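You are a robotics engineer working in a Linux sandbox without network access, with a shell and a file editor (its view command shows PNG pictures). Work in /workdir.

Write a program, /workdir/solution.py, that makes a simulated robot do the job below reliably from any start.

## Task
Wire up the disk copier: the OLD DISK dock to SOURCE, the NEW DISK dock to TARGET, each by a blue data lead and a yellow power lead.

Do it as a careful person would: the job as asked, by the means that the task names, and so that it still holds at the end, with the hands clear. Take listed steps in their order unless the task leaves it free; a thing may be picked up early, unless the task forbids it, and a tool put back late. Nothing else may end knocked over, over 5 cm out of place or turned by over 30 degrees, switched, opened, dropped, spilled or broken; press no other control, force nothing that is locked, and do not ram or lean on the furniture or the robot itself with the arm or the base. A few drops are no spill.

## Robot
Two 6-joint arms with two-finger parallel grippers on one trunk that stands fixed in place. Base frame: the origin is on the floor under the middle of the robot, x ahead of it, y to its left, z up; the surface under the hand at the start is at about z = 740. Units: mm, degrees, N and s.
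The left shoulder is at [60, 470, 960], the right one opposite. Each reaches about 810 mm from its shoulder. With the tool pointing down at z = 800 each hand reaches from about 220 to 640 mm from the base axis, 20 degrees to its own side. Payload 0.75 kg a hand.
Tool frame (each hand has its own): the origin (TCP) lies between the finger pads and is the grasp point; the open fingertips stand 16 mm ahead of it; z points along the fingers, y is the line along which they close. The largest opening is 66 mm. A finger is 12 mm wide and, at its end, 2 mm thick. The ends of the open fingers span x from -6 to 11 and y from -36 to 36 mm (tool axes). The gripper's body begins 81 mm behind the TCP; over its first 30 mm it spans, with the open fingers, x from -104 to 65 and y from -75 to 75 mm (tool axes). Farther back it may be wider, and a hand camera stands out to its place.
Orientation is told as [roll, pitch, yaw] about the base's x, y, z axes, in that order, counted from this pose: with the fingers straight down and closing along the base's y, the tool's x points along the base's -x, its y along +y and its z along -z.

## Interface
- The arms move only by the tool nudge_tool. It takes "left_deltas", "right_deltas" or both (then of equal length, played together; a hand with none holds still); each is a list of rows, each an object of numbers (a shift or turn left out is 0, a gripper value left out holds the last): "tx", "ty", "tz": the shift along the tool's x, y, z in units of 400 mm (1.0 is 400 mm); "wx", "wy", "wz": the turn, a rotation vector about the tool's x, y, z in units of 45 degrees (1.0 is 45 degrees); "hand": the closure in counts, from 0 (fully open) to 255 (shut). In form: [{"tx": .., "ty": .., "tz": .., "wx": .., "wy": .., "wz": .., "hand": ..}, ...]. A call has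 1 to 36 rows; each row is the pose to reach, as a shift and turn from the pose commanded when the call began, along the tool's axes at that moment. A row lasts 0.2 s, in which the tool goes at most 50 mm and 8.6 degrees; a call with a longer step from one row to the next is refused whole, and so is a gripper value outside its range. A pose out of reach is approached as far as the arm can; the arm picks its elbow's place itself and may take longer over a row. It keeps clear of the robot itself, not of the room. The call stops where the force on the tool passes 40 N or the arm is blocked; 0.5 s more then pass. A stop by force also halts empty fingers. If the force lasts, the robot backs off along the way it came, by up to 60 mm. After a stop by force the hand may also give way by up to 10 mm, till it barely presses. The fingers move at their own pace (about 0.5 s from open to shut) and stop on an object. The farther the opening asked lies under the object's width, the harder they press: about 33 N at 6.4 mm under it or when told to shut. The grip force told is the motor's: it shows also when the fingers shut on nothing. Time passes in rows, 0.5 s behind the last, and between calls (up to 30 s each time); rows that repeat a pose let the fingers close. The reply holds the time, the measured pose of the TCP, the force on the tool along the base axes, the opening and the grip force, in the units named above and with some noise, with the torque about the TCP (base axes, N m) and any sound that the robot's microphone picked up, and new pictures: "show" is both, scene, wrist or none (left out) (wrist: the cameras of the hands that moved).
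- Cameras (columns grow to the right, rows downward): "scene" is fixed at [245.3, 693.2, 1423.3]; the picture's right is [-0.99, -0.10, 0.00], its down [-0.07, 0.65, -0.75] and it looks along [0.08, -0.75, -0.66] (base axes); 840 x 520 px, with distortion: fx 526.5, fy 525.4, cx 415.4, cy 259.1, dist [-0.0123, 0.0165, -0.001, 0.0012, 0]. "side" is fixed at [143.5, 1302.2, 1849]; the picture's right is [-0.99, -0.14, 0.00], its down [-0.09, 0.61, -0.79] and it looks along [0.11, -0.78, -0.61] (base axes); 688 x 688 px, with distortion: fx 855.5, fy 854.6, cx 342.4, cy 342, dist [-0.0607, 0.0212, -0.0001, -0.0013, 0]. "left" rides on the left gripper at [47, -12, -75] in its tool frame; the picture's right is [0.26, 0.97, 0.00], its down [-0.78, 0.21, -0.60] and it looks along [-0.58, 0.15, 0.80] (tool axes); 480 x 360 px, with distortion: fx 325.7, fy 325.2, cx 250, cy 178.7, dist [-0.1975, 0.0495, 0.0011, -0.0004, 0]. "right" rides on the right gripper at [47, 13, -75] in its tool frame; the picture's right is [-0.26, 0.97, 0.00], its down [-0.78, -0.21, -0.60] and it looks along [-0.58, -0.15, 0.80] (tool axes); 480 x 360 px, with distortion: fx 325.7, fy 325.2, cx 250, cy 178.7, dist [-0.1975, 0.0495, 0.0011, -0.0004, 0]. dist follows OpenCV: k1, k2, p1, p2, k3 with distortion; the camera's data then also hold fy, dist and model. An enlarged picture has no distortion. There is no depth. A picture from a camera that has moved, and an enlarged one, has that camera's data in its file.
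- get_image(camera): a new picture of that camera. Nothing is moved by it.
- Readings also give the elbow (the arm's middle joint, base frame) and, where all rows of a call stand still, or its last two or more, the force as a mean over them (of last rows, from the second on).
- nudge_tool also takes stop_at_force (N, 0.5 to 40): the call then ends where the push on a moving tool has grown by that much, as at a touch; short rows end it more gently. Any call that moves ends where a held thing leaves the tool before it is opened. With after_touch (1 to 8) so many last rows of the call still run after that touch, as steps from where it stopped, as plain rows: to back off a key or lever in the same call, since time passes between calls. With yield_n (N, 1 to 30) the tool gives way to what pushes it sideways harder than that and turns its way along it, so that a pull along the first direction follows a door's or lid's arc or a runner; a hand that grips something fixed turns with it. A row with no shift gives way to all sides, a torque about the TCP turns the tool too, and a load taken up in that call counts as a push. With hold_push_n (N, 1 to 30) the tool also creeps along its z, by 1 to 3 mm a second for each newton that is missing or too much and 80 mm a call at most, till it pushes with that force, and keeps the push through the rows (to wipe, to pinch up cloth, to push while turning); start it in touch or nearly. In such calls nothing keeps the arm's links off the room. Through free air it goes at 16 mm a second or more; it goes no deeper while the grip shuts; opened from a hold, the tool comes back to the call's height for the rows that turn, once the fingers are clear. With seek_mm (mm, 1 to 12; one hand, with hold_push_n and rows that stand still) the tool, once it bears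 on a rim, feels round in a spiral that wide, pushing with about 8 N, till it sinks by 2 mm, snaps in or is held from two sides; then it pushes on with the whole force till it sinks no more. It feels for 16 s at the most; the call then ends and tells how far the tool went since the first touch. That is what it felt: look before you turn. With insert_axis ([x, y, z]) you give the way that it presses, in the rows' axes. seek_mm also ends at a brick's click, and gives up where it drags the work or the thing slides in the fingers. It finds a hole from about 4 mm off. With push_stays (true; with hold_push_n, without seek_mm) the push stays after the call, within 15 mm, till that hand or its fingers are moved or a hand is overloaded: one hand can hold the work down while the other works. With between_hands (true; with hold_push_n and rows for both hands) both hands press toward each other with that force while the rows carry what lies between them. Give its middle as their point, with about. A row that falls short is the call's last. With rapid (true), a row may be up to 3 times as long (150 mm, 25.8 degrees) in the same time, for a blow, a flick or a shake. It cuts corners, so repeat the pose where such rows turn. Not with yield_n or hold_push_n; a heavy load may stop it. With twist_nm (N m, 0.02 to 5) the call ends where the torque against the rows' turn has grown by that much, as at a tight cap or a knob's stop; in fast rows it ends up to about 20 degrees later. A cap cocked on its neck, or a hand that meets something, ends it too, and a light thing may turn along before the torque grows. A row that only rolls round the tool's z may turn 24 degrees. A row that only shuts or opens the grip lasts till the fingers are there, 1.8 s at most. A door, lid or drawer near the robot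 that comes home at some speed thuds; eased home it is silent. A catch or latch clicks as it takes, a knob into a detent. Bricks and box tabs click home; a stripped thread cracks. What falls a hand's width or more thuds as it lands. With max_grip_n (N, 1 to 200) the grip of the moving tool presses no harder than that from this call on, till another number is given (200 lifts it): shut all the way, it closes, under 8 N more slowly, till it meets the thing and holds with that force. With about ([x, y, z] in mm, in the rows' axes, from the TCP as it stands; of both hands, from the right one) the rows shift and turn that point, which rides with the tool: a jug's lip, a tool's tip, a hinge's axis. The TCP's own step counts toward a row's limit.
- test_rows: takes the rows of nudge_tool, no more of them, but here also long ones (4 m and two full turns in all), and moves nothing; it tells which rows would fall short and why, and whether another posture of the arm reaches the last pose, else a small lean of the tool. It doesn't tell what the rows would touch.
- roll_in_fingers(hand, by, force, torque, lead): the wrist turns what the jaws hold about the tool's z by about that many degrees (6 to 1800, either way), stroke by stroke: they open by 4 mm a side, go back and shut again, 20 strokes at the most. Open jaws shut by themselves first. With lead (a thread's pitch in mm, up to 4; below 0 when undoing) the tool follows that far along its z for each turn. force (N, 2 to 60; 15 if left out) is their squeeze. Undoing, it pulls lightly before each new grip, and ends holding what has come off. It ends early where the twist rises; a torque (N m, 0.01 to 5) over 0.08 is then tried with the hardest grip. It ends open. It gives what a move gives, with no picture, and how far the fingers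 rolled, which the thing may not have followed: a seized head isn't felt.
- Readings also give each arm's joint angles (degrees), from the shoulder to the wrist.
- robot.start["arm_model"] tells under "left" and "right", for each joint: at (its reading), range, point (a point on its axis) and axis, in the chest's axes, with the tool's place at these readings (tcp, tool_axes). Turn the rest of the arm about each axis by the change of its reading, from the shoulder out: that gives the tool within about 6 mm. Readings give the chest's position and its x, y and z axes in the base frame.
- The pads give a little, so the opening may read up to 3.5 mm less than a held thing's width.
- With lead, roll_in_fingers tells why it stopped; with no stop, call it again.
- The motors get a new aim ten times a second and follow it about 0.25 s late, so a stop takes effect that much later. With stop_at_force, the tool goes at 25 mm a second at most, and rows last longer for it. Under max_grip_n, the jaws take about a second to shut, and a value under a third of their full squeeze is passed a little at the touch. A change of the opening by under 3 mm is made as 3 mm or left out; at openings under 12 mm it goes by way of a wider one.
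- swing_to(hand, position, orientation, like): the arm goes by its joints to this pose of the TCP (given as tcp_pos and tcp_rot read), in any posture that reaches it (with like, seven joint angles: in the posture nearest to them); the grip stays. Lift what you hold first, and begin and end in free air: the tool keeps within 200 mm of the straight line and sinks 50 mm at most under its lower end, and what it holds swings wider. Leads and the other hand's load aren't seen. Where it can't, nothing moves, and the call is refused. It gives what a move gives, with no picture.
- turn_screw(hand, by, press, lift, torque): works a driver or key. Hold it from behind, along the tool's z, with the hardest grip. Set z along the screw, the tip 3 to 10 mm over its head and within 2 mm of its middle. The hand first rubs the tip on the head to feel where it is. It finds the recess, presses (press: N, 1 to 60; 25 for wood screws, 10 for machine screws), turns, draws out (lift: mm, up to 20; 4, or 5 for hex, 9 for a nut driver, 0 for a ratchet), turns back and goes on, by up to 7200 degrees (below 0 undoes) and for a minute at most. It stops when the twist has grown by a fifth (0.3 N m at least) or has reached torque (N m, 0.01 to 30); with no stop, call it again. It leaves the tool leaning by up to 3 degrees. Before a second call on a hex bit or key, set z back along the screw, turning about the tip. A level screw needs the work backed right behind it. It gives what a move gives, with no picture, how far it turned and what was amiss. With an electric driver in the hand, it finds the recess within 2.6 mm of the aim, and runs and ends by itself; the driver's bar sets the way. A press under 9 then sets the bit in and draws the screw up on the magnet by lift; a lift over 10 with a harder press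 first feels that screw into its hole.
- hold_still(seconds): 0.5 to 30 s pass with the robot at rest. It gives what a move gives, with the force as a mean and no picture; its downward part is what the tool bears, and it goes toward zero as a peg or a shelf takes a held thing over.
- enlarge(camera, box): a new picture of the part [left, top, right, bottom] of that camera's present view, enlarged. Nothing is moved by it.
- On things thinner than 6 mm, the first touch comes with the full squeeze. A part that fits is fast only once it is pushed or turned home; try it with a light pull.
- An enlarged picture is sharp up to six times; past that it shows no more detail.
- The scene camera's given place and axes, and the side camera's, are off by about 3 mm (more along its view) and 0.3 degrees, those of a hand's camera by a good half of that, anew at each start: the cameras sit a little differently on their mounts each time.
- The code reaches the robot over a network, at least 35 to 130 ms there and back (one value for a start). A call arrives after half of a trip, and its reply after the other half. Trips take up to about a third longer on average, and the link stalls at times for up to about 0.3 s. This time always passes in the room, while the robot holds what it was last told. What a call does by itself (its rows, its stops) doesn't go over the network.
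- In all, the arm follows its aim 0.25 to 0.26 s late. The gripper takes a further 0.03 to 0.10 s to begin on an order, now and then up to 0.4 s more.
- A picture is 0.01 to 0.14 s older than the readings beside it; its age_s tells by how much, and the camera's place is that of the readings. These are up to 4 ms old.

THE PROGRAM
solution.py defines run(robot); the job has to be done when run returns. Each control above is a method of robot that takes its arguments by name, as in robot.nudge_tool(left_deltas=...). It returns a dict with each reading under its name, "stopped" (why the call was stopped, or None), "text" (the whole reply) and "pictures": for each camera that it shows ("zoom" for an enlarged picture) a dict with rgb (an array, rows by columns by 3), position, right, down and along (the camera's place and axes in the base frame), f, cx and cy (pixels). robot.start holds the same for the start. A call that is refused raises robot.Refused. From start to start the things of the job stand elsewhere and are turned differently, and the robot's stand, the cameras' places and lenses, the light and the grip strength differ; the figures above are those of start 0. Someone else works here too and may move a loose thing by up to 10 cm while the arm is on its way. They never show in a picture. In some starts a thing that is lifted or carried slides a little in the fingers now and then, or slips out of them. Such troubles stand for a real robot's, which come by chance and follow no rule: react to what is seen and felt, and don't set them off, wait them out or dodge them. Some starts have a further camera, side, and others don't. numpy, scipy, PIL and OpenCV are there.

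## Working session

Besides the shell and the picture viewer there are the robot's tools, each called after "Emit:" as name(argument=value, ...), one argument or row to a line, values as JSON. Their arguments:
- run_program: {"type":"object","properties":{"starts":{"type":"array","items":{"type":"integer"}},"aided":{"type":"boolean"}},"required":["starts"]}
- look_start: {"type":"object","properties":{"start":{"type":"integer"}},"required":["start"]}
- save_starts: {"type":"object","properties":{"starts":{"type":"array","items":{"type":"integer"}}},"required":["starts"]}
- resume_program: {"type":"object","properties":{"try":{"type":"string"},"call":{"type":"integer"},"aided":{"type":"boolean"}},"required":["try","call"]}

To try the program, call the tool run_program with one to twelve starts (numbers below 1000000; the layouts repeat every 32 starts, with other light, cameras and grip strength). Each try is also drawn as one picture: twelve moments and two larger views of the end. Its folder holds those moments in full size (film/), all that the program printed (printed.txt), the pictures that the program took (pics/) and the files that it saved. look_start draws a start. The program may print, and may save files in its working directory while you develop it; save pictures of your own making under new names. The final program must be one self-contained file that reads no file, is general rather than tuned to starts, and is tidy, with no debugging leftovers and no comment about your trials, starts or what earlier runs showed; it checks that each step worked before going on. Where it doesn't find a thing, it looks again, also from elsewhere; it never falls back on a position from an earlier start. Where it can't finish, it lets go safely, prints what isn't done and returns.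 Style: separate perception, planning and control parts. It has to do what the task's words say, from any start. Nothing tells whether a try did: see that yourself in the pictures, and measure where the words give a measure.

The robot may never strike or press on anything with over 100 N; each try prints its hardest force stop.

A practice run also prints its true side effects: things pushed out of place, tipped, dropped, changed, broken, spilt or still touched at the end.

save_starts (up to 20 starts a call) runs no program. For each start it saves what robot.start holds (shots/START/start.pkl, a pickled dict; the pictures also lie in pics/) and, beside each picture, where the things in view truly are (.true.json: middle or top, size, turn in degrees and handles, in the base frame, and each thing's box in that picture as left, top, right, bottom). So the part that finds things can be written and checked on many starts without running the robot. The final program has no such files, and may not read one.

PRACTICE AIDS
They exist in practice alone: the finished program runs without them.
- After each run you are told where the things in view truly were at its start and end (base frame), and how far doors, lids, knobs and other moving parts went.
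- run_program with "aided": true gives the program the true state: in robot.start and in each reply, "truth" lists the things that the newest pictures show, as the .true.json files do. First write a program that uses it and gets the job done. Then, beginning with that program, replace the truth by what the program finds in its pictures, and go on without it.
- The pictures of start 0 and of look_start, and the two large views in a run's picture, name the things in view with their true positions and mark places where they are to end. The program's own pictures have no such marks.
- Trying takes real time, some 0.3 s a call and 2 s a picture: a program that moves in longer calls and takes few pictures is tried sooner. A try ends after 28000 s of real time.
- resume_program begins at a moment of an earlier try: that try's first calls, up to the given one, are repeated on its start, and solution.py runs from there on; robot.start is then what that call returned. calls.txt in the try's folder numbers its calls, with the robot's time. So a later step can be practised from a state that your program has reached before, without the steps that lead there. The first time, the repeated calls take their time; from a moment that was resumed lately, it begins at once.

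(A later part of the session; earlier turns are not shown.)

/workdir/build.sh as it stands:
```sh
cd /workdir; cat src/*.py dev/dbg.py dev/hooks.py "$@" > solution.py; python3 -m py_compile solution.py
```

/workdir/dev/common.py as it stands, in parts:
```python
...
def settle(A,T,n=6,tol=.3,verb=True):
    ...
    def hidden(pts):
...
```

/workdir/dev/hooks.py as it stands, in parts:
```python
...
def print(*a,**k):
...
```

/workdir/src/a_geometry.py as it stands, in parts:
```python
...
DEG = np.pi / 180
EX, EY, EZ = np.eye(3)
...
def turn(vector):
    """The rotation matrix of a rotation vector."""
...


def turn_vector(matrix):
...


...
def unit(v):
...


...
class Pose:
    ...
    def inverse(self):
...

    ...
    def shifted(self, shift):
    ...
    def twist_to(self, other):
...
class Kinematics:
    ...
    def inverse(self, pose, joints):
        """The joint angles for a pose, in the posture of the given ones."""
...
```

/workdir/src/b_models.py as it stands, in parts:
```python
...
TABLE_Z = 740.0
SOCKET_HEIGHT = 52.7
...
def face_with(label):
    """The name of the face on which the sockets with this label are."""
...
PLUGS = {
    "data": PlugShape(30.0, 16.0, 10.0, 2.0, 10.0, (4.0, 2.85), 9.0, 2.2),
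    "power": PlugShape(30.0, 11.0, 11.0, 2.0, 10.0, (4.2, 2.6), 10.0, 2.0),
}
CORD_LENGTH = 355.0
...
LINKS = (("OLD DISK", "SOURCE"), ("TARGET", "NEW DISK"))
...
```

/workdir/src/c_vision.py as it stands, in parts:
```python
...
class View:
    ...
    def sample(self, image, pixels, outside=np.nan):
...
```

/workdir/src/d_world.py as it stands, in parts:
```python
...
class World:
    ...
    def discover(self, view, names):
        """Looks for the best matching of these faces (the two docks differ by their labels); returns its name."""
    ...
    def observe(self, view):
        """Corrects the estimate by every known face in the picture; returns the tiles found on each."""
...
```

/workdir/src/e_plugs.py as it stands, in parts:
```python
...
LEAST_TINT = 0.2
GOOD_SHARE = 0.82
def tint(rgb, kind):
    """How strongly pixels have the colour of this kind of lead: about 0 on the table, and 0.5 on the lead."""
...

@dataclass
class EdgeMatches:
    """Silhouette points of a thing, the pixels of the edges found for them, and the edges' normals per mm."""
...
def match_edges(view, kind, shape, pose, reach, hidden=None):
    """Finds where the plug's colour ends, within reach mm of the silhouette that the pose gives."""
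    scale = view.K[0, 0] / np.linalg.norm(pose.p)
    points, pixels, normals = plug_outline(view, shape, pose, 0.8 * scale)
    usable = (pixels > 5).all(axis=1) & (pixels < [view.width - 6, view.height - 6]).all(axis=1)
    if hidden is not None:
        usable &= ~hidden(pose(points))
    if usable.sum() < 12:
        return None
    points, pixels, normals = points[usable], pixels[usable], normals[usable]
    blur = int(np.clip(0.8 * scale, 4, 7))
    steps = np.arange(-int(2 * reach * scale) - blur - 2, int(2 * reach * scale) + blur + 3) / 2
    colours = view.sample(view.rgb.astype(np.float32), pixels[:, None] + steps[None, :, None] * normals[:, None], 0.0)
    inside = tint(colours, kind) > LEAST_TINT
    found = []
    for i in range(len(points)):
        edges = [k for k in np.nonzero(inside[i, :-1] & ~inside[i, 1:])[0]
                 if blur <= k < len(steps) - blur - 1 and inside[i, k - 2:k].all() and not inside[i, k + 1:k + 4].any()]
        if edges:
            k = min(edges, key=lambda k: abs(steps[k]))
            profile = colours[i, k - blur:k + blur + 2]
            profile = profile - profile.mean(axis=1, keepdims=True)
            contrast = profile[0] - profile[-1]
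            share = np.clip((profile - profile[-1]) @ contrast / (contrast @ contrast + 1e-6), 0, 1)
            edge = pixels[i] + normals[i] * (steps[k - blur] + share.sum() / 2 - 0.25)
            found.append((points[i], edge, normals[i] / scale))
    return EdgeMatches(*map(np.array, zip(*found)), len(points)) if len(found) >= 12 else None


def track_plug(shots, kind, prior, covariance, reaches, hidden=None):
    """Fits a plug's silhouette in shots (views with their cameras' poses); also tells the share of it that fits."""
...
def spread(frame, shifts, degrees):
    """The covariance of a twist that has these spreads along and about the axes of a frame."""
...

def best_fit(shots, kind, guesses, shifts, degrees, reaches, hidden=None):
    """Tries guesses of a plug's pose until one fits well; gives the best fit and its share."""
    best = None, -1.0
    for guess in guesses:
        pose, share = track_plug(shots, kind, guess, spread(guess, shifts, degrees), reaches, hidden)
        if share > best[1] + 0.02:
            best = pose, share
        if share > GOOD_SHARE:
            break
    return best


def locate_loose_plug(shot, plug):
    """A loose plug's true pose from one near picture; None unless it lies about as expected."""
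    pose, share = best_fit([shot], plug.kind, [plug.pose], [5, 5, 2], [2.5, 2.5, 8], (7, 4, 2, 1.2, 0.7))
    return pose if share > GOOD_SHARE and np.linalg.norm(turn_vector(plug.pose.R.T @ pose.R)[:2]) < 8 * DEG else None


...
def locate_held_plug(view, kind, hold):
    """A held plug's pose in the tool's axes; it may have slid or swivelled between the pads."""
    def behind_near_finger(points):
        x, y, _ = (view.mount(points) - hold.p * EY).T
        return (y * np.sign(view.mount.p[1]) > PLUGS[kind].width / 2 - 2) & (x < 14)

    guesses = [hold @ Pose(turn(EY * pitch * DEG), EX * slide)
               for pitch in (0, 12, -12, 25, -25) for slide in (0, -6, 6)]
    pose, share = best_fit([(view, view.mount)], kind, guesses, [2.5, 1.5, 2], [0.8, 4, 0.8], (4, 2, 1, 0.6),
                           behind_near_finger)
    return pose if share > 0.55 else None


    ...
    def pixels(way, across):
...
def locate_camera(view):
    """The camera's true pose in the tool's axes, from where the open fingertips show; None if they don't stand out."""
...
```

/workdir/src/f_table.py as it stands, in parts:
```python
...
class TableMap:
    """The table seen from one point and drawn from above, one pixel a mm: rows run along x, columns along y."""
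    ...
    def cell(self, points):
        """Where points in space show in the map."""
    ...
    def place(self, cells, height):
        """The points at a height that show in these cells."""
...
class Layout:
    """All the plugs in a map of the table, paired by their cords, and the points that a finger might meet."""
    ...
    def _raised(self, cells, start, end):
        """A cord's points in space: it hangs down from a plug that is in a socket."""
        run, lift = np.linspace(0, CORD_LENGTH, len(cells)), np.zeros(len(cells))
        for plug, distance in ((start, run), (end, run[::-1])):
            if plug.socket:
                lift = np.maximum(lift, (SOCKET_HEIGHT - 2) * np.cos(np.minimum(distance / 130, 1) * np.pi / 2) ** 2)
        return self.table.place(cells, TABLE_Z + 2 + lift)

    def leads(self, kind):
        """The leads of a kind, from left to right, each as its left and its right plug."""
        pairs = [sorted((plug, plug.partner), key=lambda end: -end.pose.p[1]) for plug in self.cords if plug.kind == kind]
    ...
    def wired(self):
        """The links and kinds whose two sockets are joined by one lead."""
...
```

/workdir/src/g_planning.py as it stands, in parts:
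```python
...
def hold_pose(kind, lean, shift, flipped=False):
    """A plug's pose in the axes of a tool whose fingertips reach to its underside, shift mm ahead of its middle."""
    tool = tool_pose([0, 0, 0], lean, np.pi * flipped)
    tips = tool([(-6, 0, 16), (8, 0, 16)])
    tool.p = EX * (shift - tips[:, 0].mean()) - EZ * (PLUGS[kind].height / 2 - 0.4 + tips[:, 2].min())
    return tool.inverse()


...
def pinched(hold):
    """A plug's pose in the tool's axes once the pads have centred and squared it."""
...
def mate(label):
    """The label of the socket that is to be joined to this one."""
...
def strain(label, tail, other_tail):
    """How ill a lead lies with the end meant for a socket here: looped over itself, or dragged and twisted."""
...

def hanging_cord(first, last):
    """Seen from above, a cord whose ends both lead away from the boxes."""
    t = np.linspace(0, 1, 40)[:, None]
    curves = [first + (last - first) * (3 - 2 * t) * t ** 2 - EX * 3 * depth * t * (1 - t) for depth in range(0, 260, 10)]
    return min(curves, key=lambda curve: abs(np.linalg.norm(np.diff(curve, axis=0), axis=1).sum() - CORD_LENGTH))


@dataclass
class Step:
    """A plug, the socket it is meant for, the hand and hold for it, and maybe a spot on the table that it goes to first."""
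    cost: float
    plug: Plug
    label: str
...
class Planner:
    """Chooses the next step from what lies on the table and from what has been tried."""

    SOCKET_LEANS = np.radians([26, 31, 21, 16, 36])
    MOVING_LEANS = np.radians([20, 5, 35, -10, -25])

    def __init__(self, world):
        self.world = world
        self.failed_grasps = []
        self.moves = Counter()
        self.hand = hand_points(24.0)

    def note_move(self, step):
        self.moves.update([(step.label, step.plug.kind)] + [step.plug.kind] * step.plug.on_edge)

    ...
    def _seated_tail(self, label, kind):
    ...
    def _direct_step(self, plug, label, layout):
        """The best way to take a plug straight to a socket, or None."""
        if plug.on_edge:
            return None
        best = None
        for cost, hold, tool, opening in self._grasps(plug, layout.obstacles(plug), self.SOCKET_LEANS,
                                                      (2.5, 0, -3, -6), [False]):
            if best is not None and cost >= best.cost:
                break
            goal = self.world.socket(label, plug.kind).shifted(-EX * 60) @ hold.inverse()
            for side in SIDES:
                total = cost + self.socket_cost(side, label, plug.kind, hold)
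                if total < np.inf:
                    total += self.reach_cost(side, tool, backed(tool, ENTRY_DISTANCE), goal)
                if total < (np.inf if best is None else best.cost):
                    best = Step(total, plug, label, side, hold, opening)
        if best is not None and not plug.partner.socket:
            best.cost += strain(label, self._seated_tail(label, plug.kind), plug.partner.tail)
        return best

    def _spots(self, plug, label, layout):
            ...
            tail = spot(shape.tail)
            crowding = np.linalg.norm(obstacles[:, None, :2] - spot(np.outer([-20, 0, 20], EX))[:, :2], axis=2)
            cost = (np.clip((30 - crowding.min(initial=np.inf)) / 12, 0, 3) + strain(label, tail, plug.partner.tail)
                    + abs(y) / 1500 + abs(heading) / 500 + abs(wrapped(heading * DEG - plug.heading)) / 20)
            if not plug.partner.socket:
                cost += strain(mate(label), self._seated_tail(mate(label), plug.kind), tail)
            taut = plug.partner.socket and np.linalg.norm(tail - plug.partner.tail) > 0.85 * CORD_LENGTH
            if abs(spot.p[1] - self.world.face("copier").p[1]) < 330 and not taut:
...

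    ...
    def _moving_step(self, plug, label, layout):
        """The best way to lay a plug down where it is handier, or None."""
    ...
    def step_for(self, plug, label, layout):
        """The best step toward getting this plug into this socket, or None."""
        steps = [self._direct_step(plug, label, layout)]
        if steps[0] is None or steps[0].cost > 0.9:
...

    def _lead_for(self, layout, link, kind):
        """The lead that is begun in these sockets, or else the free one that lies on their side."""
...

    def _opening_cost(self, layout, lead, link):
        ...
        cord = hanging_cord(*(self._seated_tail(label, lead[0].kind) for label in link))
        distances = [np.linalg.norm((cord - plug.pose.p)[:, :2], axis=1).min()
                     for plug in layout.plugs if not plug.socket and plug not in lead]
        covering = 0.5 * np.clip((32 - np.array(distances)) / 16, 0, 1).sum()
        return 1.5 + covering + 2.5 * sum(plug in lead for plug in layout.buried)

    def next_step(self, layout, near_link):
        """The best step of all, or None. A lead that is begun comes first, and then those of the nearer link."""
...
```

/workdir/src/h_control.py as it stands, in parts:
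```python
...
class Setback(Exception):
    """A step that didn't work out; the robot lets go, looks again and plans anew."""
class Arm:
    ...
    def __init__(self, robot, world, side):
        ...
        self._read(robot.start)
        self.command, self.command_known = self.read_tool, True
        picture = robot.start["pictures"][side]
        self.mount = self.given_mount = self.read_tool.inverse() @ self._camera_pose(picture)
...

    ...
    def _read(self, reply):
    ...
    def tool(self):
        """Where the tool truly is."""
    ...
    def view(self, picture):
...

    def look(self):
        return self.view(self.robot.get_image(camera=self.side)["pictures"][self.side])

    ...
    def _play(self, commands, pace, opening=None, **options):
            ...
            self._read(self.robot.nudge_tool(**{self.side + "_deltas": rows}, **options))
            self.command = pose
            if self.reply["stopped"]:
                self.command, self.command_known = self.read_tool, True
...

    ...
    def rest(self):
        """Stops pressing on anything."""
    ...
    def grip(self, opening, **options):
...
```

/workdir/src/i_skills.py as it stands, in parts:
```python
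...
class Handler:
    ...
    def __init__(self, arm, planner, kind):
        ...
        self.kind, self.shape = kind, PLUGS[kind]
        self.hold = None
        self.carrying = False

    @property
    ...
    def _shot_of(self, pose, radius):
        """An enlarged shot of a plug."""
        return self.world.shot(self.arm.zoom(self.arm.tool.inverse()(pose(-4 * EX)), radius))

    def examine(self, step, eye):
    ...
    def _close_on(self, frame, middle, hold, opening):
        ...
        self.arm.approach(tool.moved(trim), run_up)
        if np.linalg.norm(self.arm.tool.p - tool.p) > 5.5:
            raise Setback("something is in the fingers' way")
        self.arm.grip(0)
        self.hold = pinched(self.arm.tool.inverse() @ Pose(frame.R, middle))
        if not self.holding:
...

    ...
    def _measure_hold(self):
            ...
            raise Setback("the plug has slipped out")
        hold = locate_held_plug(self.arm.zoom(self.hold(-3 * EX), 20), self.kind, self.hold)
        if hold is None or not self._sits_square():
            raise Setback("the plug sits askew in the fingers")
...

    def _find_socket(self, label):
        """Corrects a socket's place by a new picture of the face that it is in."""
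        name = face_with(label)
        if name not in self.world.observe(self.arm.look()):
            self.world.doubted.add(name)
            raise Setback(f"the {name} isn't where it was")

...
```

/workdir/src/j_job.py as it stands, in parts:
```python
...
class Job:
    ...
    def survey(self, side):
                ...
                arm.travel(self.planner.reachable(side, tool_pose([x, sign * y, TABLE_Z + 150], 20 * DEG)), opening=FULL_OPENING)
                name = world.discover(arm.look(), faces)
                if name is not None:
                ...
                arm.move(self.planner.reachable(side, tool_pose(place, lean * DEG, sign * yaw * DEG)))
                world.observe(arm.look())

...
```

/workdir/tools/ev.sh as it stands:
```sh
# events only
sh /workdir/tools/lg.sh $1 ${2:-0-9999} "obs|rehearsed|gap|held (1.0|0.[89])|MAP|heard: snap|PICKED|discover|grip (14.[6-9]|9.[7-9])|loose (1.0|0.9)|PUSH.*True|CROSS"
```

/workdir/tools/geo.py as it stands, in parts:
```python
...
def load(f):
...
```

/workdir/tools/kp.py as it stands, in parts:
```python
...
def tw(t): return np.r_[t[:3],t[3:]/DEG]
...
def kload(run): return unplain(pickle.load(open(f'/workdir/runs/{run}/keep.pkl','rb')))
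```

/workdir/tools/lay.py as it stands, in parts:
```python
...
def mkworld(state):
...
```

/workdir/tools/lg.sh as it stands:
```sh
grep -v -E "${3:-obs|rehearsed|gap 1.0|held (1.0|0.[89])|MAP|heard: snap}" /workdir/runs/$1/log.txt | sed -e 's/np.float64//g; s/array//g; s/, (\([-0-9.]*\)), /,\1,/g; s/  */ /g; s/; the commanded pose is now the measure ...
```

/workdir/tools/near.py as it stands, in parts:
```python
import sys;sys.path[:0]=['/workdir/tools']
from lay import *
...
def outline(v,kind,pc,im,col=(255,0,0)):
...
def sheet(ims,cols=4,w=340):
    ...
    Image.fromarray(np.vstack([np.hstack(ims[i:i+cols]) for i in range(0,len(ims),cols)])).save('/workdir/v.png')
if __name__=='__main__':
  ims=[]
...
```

View /workdir/v.png

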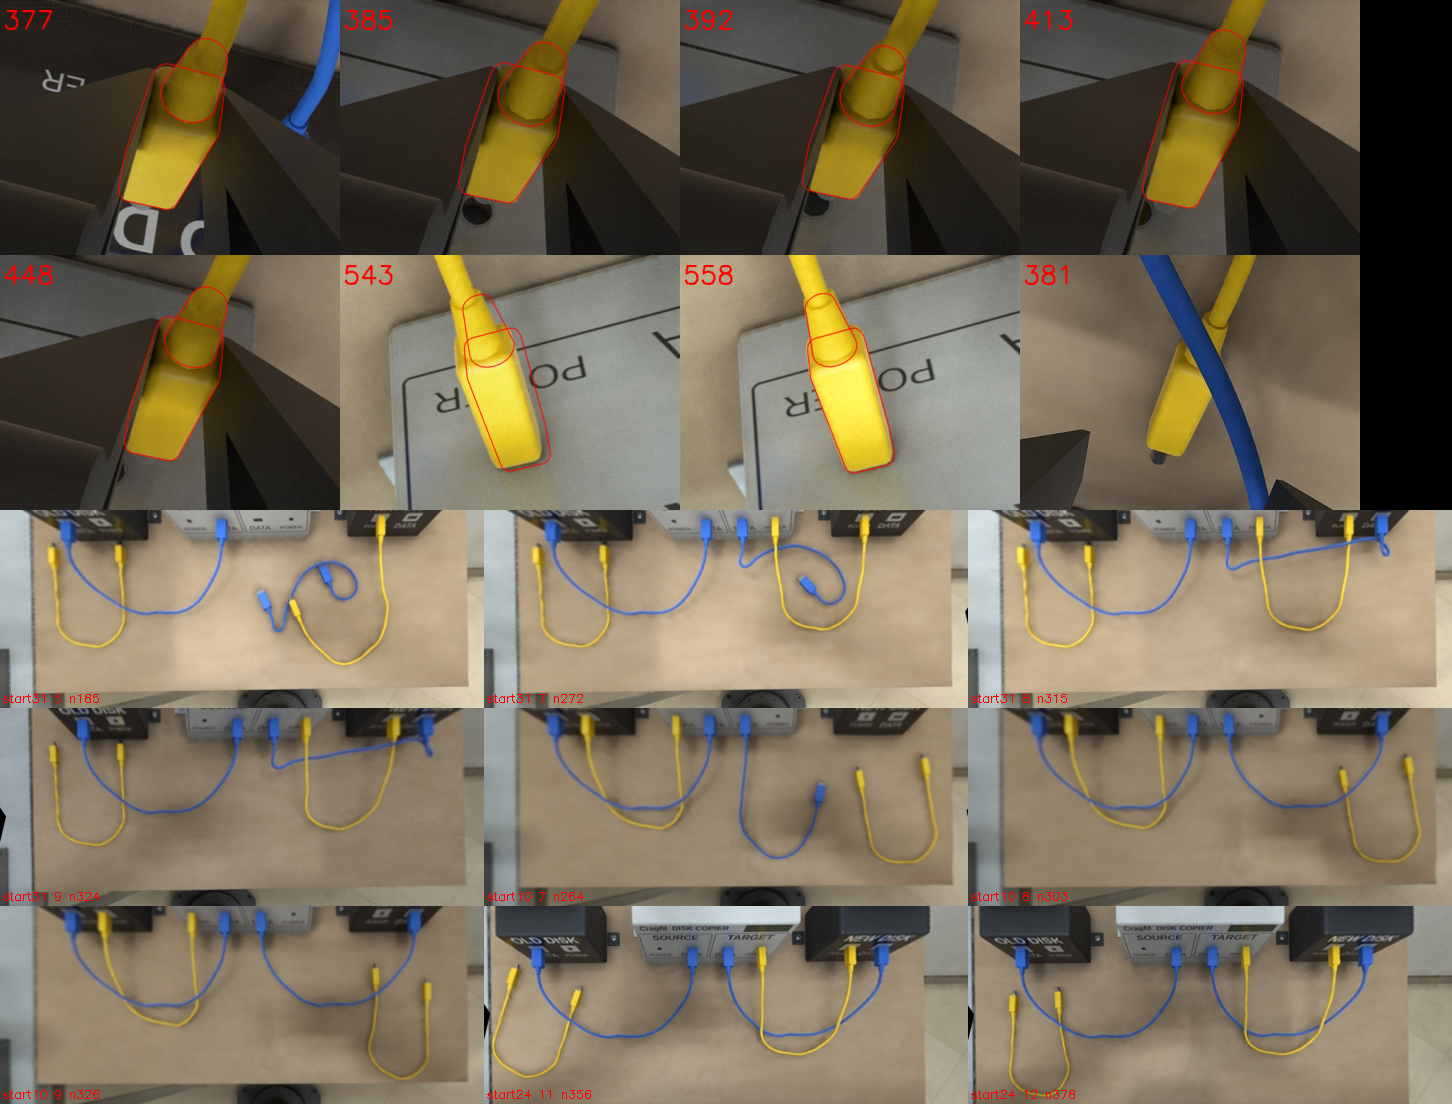

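```bash
cd /workdir; sh tools/lg.sh 020_start12 "532-562" "MAP|held|STEP|CROSS|snap|PUSH|grip" | cut -c1-150; cat > tools/srch.py <<'E'
import sys;sys.path[:0]=['/workdir/tools']
from near import *
ims=[]
for run in sys.argv[1:]:
    for k in kload(run):
        if k['tag']!='search': continue
        for v,c in zip(k['views'],k['cams']):
            im=v.rgb.copy();outline(v,k['kind'],c.inverse()@k['prior'],im,(0,255,0))
            if k['pose']: outline(v,k['kind'],c.inverse()@k['pose'],im)
            cv2.putText(im,run[-4:]+' '+str(k['n']),(4,30),0,1,(255,0,0),2);ims.append(im)
sheet(ims,4,360)
E
python3 tools/srch.py 020_start10 020_start24 020_start31 020_start12 020_start8 020_start2
```

```text
536 obs {'new dock': 89} [-3.01 -9.78 2.89 2.12 0.86 -5.22]
537 gap 1.0 data -1.53
539 obs {'new dock': 110} [ -2.9 -10.06 2.6 2.03 1.04 -5.2 ]
540 gap 0.97 power 0.06
542 obs {'copier': 98, 'new dock': 41} [-2.6 -9.9 2.38 1.62 1.64 -4.67]
543 gap 0.75 power 1.46
544 rehearsed [-0.21 0.72 -1.22] trim [ 0.21 -0.72 1.22 -0.08 -0.35 0.15] q [ 50. 42. 77. -29. 45. 63.]
552 ! ['stopped in row 2 (right hand): the force on the tool passed its limit at 40 N (the readings are from after the stop)']
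557 obs {'copier': 100, 'new dock': 40} [-1.92 -8.14 2.67 1.74 1.7 -4.67]
558 gap 1.0 power 0.63
560 obs {'copier': 125} [-2.33 -7.13 3.13 1.97 1.8 -4.44]
561 gap 1.0 data 0.09
```

View /workdir/v.png

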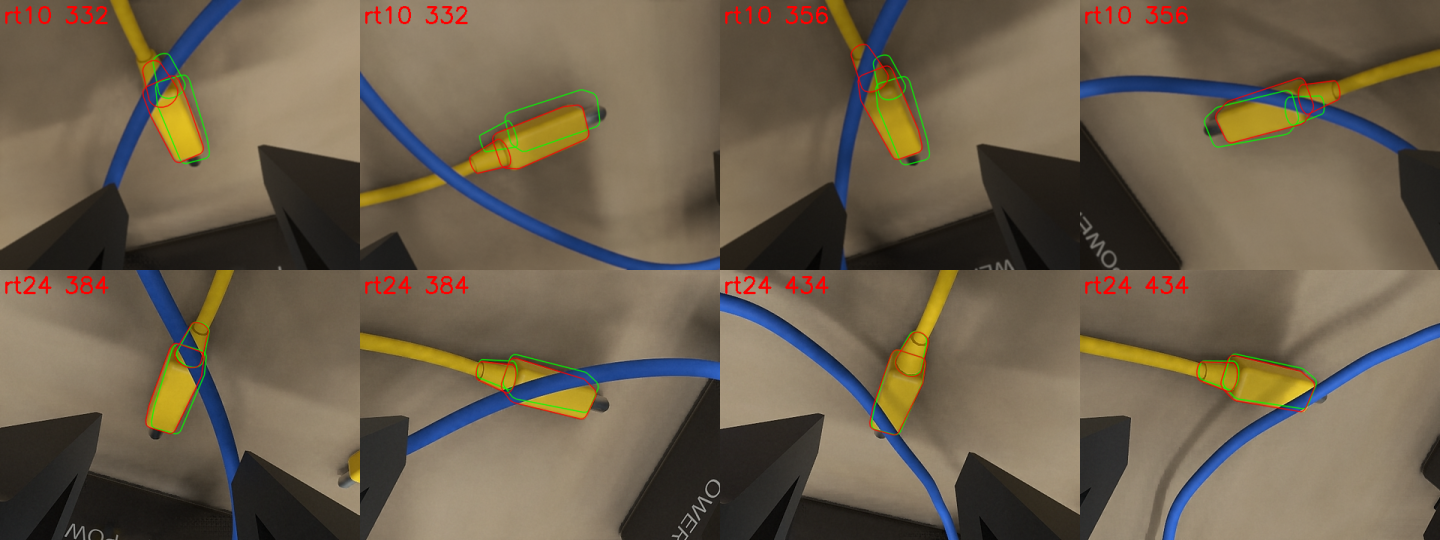

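```bash
cd /workdir; cat > tools/settle.py <<'E'
import sys;sys.path[:0]=['/workdir/tools']
from kp import *
from collections import defaultdict
D=defaultdict(list)
for run in sys.argv[1:]:
    C=pickle.load(open(f'/workdir/runs/{run}/calls.pkl','rb'))
    for k in kload(run):
        if 'view' not in k: continue
        v=k['view'];n=k['n'];j=n
        while C[j][0]!='nudge_tool': j-=1
        d=v.read_tool.p-C[j][2][v.side+'_tcp_pos'];D[k['tag'],n-j].append(np.linalg.norm(d))
        if run.endswith('12') and n in (537,540,543,558): print(n,d,[C[i][2].get('clock') for i in range(j,n+1)],C[n-1][2].keys(),C[n-1][2]['text'][-200:] if n==543 else '')
for k,v in D.items(): print(k,len(v),np.percentile(v,[50,90,99,100]))
E
python3 tools/settle.py 020_start12 020_start10 020_start24 020_start31 020_start8; ls runs/020_start12/pics | tail -4; cat runs/020_start12/pics/$(ls runs/020_start12/pics | grep json | tail -2|head -1) | tr -d ' \n' | cut -c1-600
```

```text
537 [0.26 0.5  0.3 ] [692.1, None, None] dict_keys(['stopped', 'text', 'taken']) 
540 [0.35 0.5  0.71] [693.4, None, None] dict_keys(['stopped', 'text', 'taken']) 
543 [-0.19  1.01  0.32] [695.1, None, None] dict_keys(['stopped', 'text', 'taken']) taken
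558 [-0.4   0.6   0.22] [712.2, None, None] dict_keys(['stopped', 'text', 'taken']) 
('loose', 1) 62 [0.69 1.09 1.29 1.31]
('held', 1) 80 [0.52 0.88 1.3  1.8 ]
('held', 2) 92 [0.51 0.84 1.7  1.88]
('gap', 2) 81 [0.64 1.23 1.46 1.52]
('cross', 1) 8 [0.33 0.51 0.53 0.53]
624_left.json
624_left.png
625_zoom.json
625_zoom.png
{"position":[379.3,244.7,884.9],"right":[-0.0951,0.9913,-0.0916],"down":[0.3548,0.1197,0.9272],"along":[0.9301,0.0557,-0.3631],"f":325.7,"cx":250.0,"cy":178.7,"fy":325.2,"dist":[-0.1975,0.0495,0.0011,-0.0004,0],"model":"radial","age_s":0.115}
```

```bash
cd /workdir
cat > tools/heldstat.py <<'E'
import sys;sys.path[:0]=['/workdir/tools']
from near import *
import kp
def groups(runs):
    for run in runs:
        K=kload(run);C=pickle.load(open(f'/workdir/runs/{run}/calls.pkl','rb'));mounts={}
        for k in K:
            if k['tag']=='map':
                v=k['views'][1]
                if v.side not in mounts: mounts[v.side]=locate_camera(v) or v.mount
        g=None
        for k in K:
            if k['tag'] in('loose','search'):
                if g and g['views']: yield g
                g=dict(run=run,views=[],n=k['n'])
            if k['tag']=='held':
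                v=k['view']
                if v.side not in mounts: continue
                d=mounts[v.side].p-v.mount.p;v.mount=mounts[v.side]
                if not g['views']: g.update(kind=k['kind'],prior=k['prior'].shifted(d*[1,0,1]))
                g['views'].append(v)
        if g and g['views']: yield g
def report(G,fit,verbose=False):
    R=[]
    for g in G:
        los=unit(g['prior'].p-g['views'][0].mount.p);up=unit(np.cross(los,EY));rows=[]
        for v in g['views'][:6]:
            p,sh=fit(v,g['kind'],g['prior']);t=g['prior'].twist_to(p);tip=p(PLUGS[g['kind']].tip)-g['prior'](PLUGS[g['kind']].tip)
            rows.append([t[:3]@los,t[:3]@up,t[1],t[4]/DEG,*(g['prior'].R.T@tip)[[0,2]],sh])
        rows=np.array(rows);R.append((g,rows))
        if verbose or abs(rows[:,0]).max()>2.5: print(g['run'],g['n'],g['kind'],g['prior'].p.round(1),rows.mean(0),rows.std(0)[[0,3]])
    for kind in PLUGS:
        M=np.array([r.mean(0) for g,r in R if g['kind']==kind]);S=np.array([r.std(0) for g,r in R if g['kind']==kind])
        print(kind,len(M),'los up y pitch tipx tipz share\n mean',M.mean(0),'\n between',M.std(0),'\n within',S.mean(0))
def mk(shifts,degs,hid=None):
    def fit(view,kind,hold):
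        def behind(points):
            x,y,_=(view.mount(points)-hold.p*EY).T
            return (y*np.sign(view.mount.p[1])>PLUGS[kind].width/2-2)&(x<14)
        return kp.best_fit([(view,view.mount)],kind,[hold],shifts,degs,(4,2,1,.6),hid(view,kind,hold) if hid else behind)
    return fit
if __name__=='__main__':
    G=list(groups(['019_start1','019_start3']+[f'020_start{i}' for i in (2,8,10,12,24,31)]))
    report(G,mk([2.5,1.5,2],[.8,4,.8]));report(G,mk([1.5,.3,1],[.8,3,.5]))
E
python3 tools/heldstat.py
```

```text
020_start10 356 power [ 7.5  0.  15. ] [ 4.15  2.02  0.55  1.37  4.58 -1.71  0.88] [0.14 0.31]
data 32 los up y pitch tipx tipz share
 mean [-0.69  0.72  0.09  0.34 -0.19  0.86  0.85] 
 between [0.6  0.52 0.26 0.98 0.65 0.66 0.03] 
 within [0.16 0.03 0.03 0.46 0.13 0.16 0.02]
power 32 los up y pitch tipx tipz share
 mean [-0.16  0.66  0.11  0.3   0.23  0.49  0.91] 
 between [0.92 0.65 0.2  0.87 1.03 0.67 0.06] 
 within [0.16 0.03 0.03 0.29 0.14 0.14 0.03]
020_start10 356 power [ 7.5  0.  15. ] [ 3.5   2.02  0.58  1.95  4.07 -1.56  0.86] [0.03 0.19]
data 32 los up y pitch tipx tipz share
 mean [-0.68  0.72  0.08  0.33 -0.17  0.86  0.84] 
 between [0.56 0.51 0.24 0.97 0.64 0.65 0.02] 
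 within [0.09 0.03 0.02 0.41 0.08 0.15 0.02]
power 32 los up y pitch tipx tipz share
 mean [-0.14  0.66  0.08  0.28  0.25  0.49  0.91] 
 between [0.81 0.64 0.18 0.93 0.98 0.63 0.07] 
 within [0.09 0.03 0.01 0.27 0.08 0.13 0.03]
```

```bash
cd /workdir; cat > tools/cordshape.py <<'E'
import sys;sys.path[:0]=['/workdir/tools']
from lay import *
from scipy.optimize import least_squares
t=np.linspace(0,1,120)[:,None]
def curve(a,b,x):
    # symmetric degree-5 bezier
    w=unit(b-a);P=[a,a+[-x[0],0,0],a+np.array([-x[1],0,-x[2]])+w*x[3],b+np.array([-x[1],0,-x[2]])-w*x[3],b+[-x[0],0,0],b]
    from math import comb
    C=sum(comb(5,i)*t**i*(1-t)**(5-i)*P[i] for i in range(6));C[:,2]=np.maximum(C[:,2],742);return C
for run in ('020_start24','020_start10','019_start1','020_start8'):
    M=[k for k in kload(run) if k['tag']=='map']
    for m1,m2 in zip(M,M[1:]):
        if m1['views'][0].side==m2['views'][0].side or m2['n']-m1['n']>12: continue
        Ls=[Layout(TableMap(list(zip(m['views'],m['cams']))),mkworld(m['state'])) for m in (m1,m2)]
        for link,kind in Ls[0].wired()&Ls[1].wired():
            cells=[]
            for L in Ls:
                p=next(p for p in L.cords if p.kind==kind and p.socket in link);cells.append(L.table.cell(L.cords[p]))
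            a,b=p.tail,p.partner.tail
            def res(x):
                C=curve(a,b,x);return np.concatenate([np.linalg.norm(L.table.cell(C)[None]-c[:,None],axis=2).min(1) for L,c in zip(Ls,cells)])
            o=least_squares(res,[40,140,50,30],loss='soft_l1');C=curve(a,b,o.x);s=np.r_[0,np.cumsum(np.linalg.norm(np.diff(C,axis=0),axis=1))]
            print(run,m1['n'],kind,o.x.round(),'err',o.fun.mean().round(1),'len',s[-1].round(),[tuple(np.round(np.abs(C[np.searchsorted(s,d)]-[a[0],a[1],740])).astype(int).tolist()) for d in (25,50,75,100,130,s[-1]/2)])
E
python3 tools/cordshape.py
```

```text
020_start24 113 data [ 46. 135.  37.  41.] err 2.1 len 349.0 [(26, 5, 50), (47, 16, 45), (66, 33, 39), (81, 53, 35), (92, 80, 31), (98, 123, 29)]
020_start24 347 data [ 46. 134.  45.  41.] err 1.6 len 350.0 [(26, 5, 49), (47, 16, 43), (66, 33, 37), (80, 53, 31), (91, 80, 27), (97, 123, 24)]
020_start24 347 data [ 36. 138.  51.  35.] err 1.4 len 349.0 [(25, 5, 48), (46, 16, 41), (64, 32, 35), (78, 52, 29), (90, 79, 24), (96, 123, 21)]
020_start24 347 power [131. 140.  69.   4.] err 2.1 len 351.0 [(25, 0, 52), (51, 1, 48), (75, 4, 41), (97, 12, 31), (116, 29, 19), (127, 71, 9)]
020_start10 218 data [ 50. 136.  27.  54.] err 2.5 len 349.0 [(25, 5, 51), (47, 16, 47), (67, 33, 43), (81, 52, 40), (93, 78, 37), (99, 123, 36)]
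020_start10 218 power [146. 125.  91.   7.] err 2.4 len 358.0 [(28, 0, 51), (51, 1, 47), (75, 4, 39), (95, 10, 28), (113, 26, 11), (123, 71, 2)]
019_start1 144 power [139. 130.  94.   3.] err 1.9 len 358.0 [(27, 0, 51), (53, 1, 46), (74, 4, 39), (94, 10, 27), (113, 25, 9), (125, 71, 2)]
019_start1 257 data [ 44. 115.  91.  38.] err 3.2 len 351.0 [(24, 5, 45), (43, 15, 34), (59, 32, 20), (70, 50, 11), (81, 76, 2), (87, 123, 2)]
019_start1 257 power [120. 141. 128. -10.] err 1.9 len 363.0 [(28, 0, 50), (51, 1, 42), (71, 3, 32), (91, 9, 15), (111, 23, 2), (126, 71, 2)]
019_start1 346 data [ 33. 140.  52.  29.] err 1.5 len 350.0 [(25, 5, 48), (46, 16, 41), (66, 33, 33), (79, 51, 28), (92, 78, 23), (99, 123, 20)]
019_start1 346 data [ 37. 136.  48.  39.] err 2.0 len 346.0 [(26, 6, 48), (46, 17, 42), (64, 33, 35), (79, 53, 30), (91, 79, 25), (98, 123, 22)]
019_start1 346 power [113. 146. 119.  -9.] err 2.1 len 360.0 [(26, 0, 50), (49, 1, 43), (71, 3, 31), (92, 10, 16), (112, 25, 2), (127, 71, 2)]
020_start8 217 data [ 43. 137.  37.  43.] err 1.7 len 348.0 [(25, 5, 50), (46, 16, 45), (66, 33, 39), (80, 53, 35), (92, 80, 31), (97, 123, 29)]
020_start8 217 power [115. 143. 113.  -6.] err 2.0 len 359.0 [(27, 0, 50), (50, 1, 43), (72, 4, 32), (92, 10, 18), (111, 25, 2), (125, 71, 2)]
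```

```bash
cd /workdir; python3 - <<'E'
def sub(p,*pairs):
    s=open(p).read()
    for a,b in pairs:
        assert s.count(a)==1,(p,a,s.count(a));s=s.replace(a,b)
    open(p,'w').write(s)
def between(p,a,b):
    s=open(p).read();return s[s.index(a):s.index(b)]
sub('src/h_control.py',
('''        self.command, self.command_known = self.read_tool, True
        picture''','''        self.command, self.command_known, self.settled = self.read_tool, True, True
        picture'''),
('''    def look(self):
''','''    def settle(self):
        """Waits till the soft joints have stopped creeping, so that a picture agrees with the readings."""
        if not self.settled:
            self._read(self.robot.hold_still(seconds=0.7))
            self.settled = True

    def look(self):
'''),
('''            self.command = pose
            if self.reply["stopped"]:''','''            self.command, self.settled = pose, False
            if self.reply["stopped"]:'''))
sub('src/i_skills.py',
('''        """An enlarged shot of a plug."""
''','''        """An enlarged shot of a plug."""
        self.arm.settle()
'''),
('''        self.hold = None
        self.carrying = False
''','''        # The plug's pose in the tool's axes: as it was taken, and as it was last seen.
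        self.first_hold = self.hold = None
        self.carrying = False
'''),
('''        if np.linalg.norm(self.arm.tool.p - tool.p) > 5.5:
            raise Setback("something is in the fingers' way")
        self.arm.grip(0)
        self.hold = pinched(''','''        shortfall = tool.p - self.arm.tool.p
        if np.linalg.norm(shortfall) > 5.5:
            raise Setback("something is in the fingers' way")
        if shortfall @ tool.R[:, 2] > 1.5:
            self.arm.rest()
        self.arm.grip(0)
        self.first_hold = self.hold = pinched('''),
("self.kind, self.hold)\n        if hold is None or","self.kind, self.first_hold)\n        if hold is None or"),
('''        name = face_with(label)
''','''        name = face_with(label)
        self.arm.settle()
'''))
sub('src/j_job.py',
('''                name = world.discover(arm.look(), faces)''','''                arm.settle()
                name = world.discover(arm.look(), faces)'''),
('''                world.observe(arm.look())''','''                arm.settle()
                world.observe(arm.look())'''))
p='src/e_plugs.py'
sub(p,
('''    if hidden is not None:
        usable &= ~hidden(pose(points))
''','''    if hidden is not None:
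        usable &= ~hidden(pose(points))
    other_kind = next(other for other in PLUGS if other != kind)
    beside = view.sample(view.rgb, pixels[:, None] + np.array([[-0.7], [0], [0.7]]) * scale * normals[:, None], 0)
    usable &= tint(beside, other_kind).max(axis=1) < 1.5 * LEAST_TINT
'''),
(between(p,"def best_fit(","def locate_loose_plug"),'''def best_fit(shots, kind, guesses, shifts, degrees, reaches, hidden=None, enough=GOOD_SHARE):
    """Tries guesses of a plug's pose until one fits well; gives the best fit and its share."""
    best = None, -1.0
    for guess in guesses:
        pose, share = track_plug(shots, kind, guess, spread(guess, shifts, degrees), reaches, hidden)
        if share > best[1] + 0.02:
            best = pose, share
        if share > enough:
            break
    return best


'''),
('''[2.5, 1.5, 2], [0.8, 4, 0.8], (4, 2, 1, 0.6),
                           behind_near_finger)''','''[2, 0.5, 1.5], [0.8, 4, 0.6], (4, 2, 1, 0.6),
                           behind_near_finger, enough=0.72)'''))
p='src/f_table.py'
sub(p,(between(p,"        run, lift = np.linspace","        return self.table.place(cells, TABLE_Z + 2 + lift)"),
'''        run, lift = np.linspace(0, CORD_LENGTH, len(cells)), np.zeros(len(cells))
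        stretched = start.socket and end.socket and np.linalg.norm(start.tail - end.tail) > 200
        lowest = SOCKET_HEIGHT / 2 - 2 if stretched else 0.0
        for plug, distance in ((start, run), (end, run[::-1])):
            if plug.socket:
                share = np.cos(np.minimum(distance / 170, 1) * np.pi / 2) ** 2
                lift = np.maximum(lift, lowest + (SOCKET_HEIGHT - 2 - lowest) * share)
'''))
p='src/g_planning.py'
sub(p,
("(PLUGS[kind].height / 2 - 0.4 + tips","(PLUGS[kind].height / 2 - 1.2 + tips"),
("fingertips reach to its underside,","fingertips nearly reach its underside,"),
(between(p,"def hanging_cord(","@dataclass\nclass Step"),'''def hanging_cord(first, last):
    """Seen from above, a cord between two sockets: the farther apart they are, the sooner it bends inward."""
    wide = np.clip((np.linalg.norm(last - first) - 140) / 100, 0, 1)
    straight, inward, depth = EX * (125 - 83 * wide), (last - first) * 0.165 * wide, EX * 136
    points = np.array([first, first - straight, first - depth + inward, last - depth - inward, last - straight, last])
    t = np.linspace(0, 1, 50)[:, None, None]
    while points.shape[-2] > 1:
        points = points[..., :-1, :] * (1 - t) + points[..., 1:, :] * t
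    return points[:, 0]


'''),
("covering = 0.5 * np.clip((32 - np.array(distances)) / 16, 0, 1).sum()","covering = 1.5 * np.clip((34 - np.array(distances)) / 20, 0, 1).sum()"),
('''        if best is not None and not plug.partner.socket:
            best.cost += strain(label, self._seated_tail(label, plug.kind), plug.partner.tail)
        return best
''','''        return best

    def _strains(self, plug, label, tail):
        """How ill a lead would lie with this plug's tail here: at once, and after its other end is plugged in."""
        later = 0.0 if plug.partner.socket else strain(mate(label), self._seated_tail(mate(label), plug.kind), tail)
        return strain(label, tail, plug.partner.tail) + later
'''),
('''0, 3) + strain(label, tail, plug.partner.tail)
''','''0, 3) + self._strains(plug, label, tail)
'''),
('''            if not plug.partner.socket:
                cost += strain(mate(label), self._seated_tail(mate(label), plug.kind), tail)
''',''),
(between(p,"        steps = [self._direct_step(plug, label, layout)]","    def _lead_for("),'''        direct = self._direct_step(plug, label, layout)
        handy = direct is not None and direct.cost < self.EASY
        if direct is not None and not plug.partner.socket:
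            direct.cost += strain(label, self._seated_tail(label, plug.kind), plug.partner.tail)
        moving = None if handy and direct.cost < self.EASY else self._moving_step(plug, label, layout)
        if handy and moving is not None:
            tails = plug.tail, moving.spot(PLUGS[plug.kind].tail)
            if self._strains(plug, label, tails[1]) > self._strains(plug, label, tails[0]) - 0.15:
                return direct
        return min(filter(None, (direct, moving)), key=lambda step: step.cost, default=None)

'''),
('''    MOVING_LEANS = np.radians([20, 5, 35, -10, -25])
''','''    MOVING_LEANS = np.radians([20, 5, 35, -10, -25])
    EASY = 0.9
'''))
E
cat > tools/sub.py <<'E'
def sub(p,*pairs):
    s=open(p).read()
    for a,b in pairs:
        assert s.count(a)==1,(p,a,s.count(a));s=s.replace(a,b)
    open(p,'w').write(s)
def between(p,a,b):
    s=open(p).read();return s[s.index(a):s.index(b,s.index(a))]
E
cat > tools/replan.py <<'E'
import sys,time;sys.path[:0]=['/workdir/tools']
from near import *
def ang(H): return np.round(turn_vector(H.R@turn(EY*np.pi))/DEG,1)
def st(r): return r and (round(float(r.cost),2),r.plug.kind,r.plug.pose.p.round().tolist()[:2],r.side,r.label,r.spot and (r.spot.p.round().tolist()[:2],round(np.arctan2(r.spot.R[1,0],r.spot.R[0,0])/DEG)),r.hold.p.round(1).tolist(),float(ang(r.hold)[1]),r.opening)
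for a in sys.argv[1:]:
    run,_,sel=a.partition(':');M=[k for k in kload(run) if k['tag']=='map']
    for i in ([int(x) for x in sel.split(',')] if sel else range(len(M))):
        m=M[i];w=mkworld(m['state']);L=Layout(TableMap(list(zip(m['views'],m['cams']))),w);t=time.time()
        print(run,i,st(Planner(w).next_step(L,LINKS[m['views'][0].side=='right'])),round(time.time()-t,1))
E
python3 tools/replan.py 020_start24:0,11,12 020_start31:0,9,10 020_start10:0,7 019_start1:0,2; python3 - <<'E'
import sys;sys.path[:0]=['/workdir/tools']
from near import *
import kp
print(hanging_cord(np.array([0,0,0.]),np.array([0,241,0.]))[:26:4,:2].round().tolist())
for run,ns in (('020_start10',(329,353)),('020_start24',(381,431))):
    for k in kload(run):
        if k['tag']=='loose' and k['n'] in ns:
            p,s=best_fit([(k['view'],k['cam'])],k['kind'],[k['prior']],[5,5,2],[2.5,2.5,8],(7,4,2,1.2,.7));print(k['n'],s,tw(k['prior'].twist_to(p)))
E
```

```text
020_start24 0 (2.02, 'data', [316.0, 76.0], 'left', 'SOURCE', None, [2.9, 0.0, 14.2], 26.0, 34.0) 0.7
020_start24 11 (2.8, 'power', [429.0, 395.0], 'left', 'OLD DISK', ([374.0, 365.0], 0), [0.7, 0.0, 12.3], 5.0, 29.0) 0.6
020_start24 12 (2.9, 'power', [388.0, 283.0], 'left', 'SOURCE', None, [2.7, 0.0, 13.4], 21.0, 18.0) 0.5
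020_start31 0 (1.5, 'data', [408.0, 153.0], 'left', 'OLD DISK', None, [2.9, 0.0, 14.2], 26.0, 34.0) 0.0
020_start31 9 (2.44, 'power', [473.0, 350.0], 'left', 'OLD DISK', ([420.0, 319.0], 0), [0.3, 0.0, 14.2], 20.0, 29.0) 0.5
020_start31 10 (3.58, 'power', [478.0, 230.0], 'left', 'SOURCE', None, [-4.0, 0.0, 19.4], 36.0, 18.0) 0.5
020_start10 0 (1.76, 'power', [405.0, 195.0], 'left', 'SOURCE', None, [2.7, 0.0, 13.4], 21.0, 29.0) 0.5
020_start10 7 (0.0, 'data', [404.0, -161.0], 'right', 'NEW DISK', None, [2.9, 0.0, 14.2], 26.0, 34.0) 0.0
019_start1 0 (1.78, 'power', [401.0, 199.0], 'left', 'SOURCE', None, [0.3, 0.0, 13.7], 16.0, 29.0) 0.6
019_start1 2 (2.3, 'data', [353.0, 8.0], 'left', 'OLD DISK', ([429.0, 136.0], 0), [0.5, 0.0, 14.7], 20.0, 34.0) 0.6
[[0.0, 0.0], [-20.0, 3.0], [-42.0, 13.0], [-64.0, 31.0], [-81.0, 55.0], [-93.0, 84.0], [-98.0, 116.0]]
329 0.968421052631579 [-2.39 -2.52  0.11 -0.37 -1.31  3.53]
353 0.9777777777777777 [-3.98 -2.15 -0.41 -0.32 -0.67  3.97]
381 0.9662921348314607 [ 0.1  -1.49  0.14  0.23 -1.18 -3.1 ]
431 0.9885057471264368 [ 0.08 -0.17 -0.39  0.2  -0.8  -1.37]
```

```bash
cd /workdir; python3 - <<'E'
import sys;sys.path[:0]=['tools']
from sub import *
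p='src/g_planning.py'
sub(p,(between(p,"        distances = [np.linalg.norm((cord","        return 1.5 + covering"),'''        distances = [np.linalg.norm((cord[:, None] - plug.pose(np.outer([-20, 0, 15], EX)))[..., :2], axis=2).min()
                     for plug in layout.plugs if not plug.socket and plug not in lead]
        covering = 1.5 * np.clip((30 - np.array(distances)) / 20, 0, 1).sum()
'''))
E
python3 tools/replan.py 020_start24:0 020_start10:5,6 019_start1:3,4,5; sh build.sh
```

```text
020_start24 0 (2.29, 'power', [391.0, 280.0], 'left', 'SOURCE', None, [2.7, 0.0, 13.8], 26.0, 29.0) 0.6
020_start10 5 (3.07, 'power', [429.0, -240.0], 'right', 'TARGET', None, [2.7, 0.0, 13.8], 26.0, 29.0) 0.5
020_start10 6 (1.94, 'power', [429.0, -230.0], 'right', 'TARGET', None, [2.7, 0.0, 13.8], 26.0, 29.0) 0.5
019_start1 3 (1.71, 'data', [409.0, -88.0], 'left', 'SOURCE', None, [2.9, 0.0, 14.2], 26.0, 34.0) 0.2
019_start1 4 (2.5, 'data', [410.0, -84.0], 'left', 'SOURCE', None, [2.9, 0.0, 14.2], 26.0, 28.0) 0.2
019_start1 5 (0.0, 'data', [448.0, -174.0], 'right', 'NEW DISK', None, [2.9, 0.0, 14.2], 26.0, 34.0) 0.0
```

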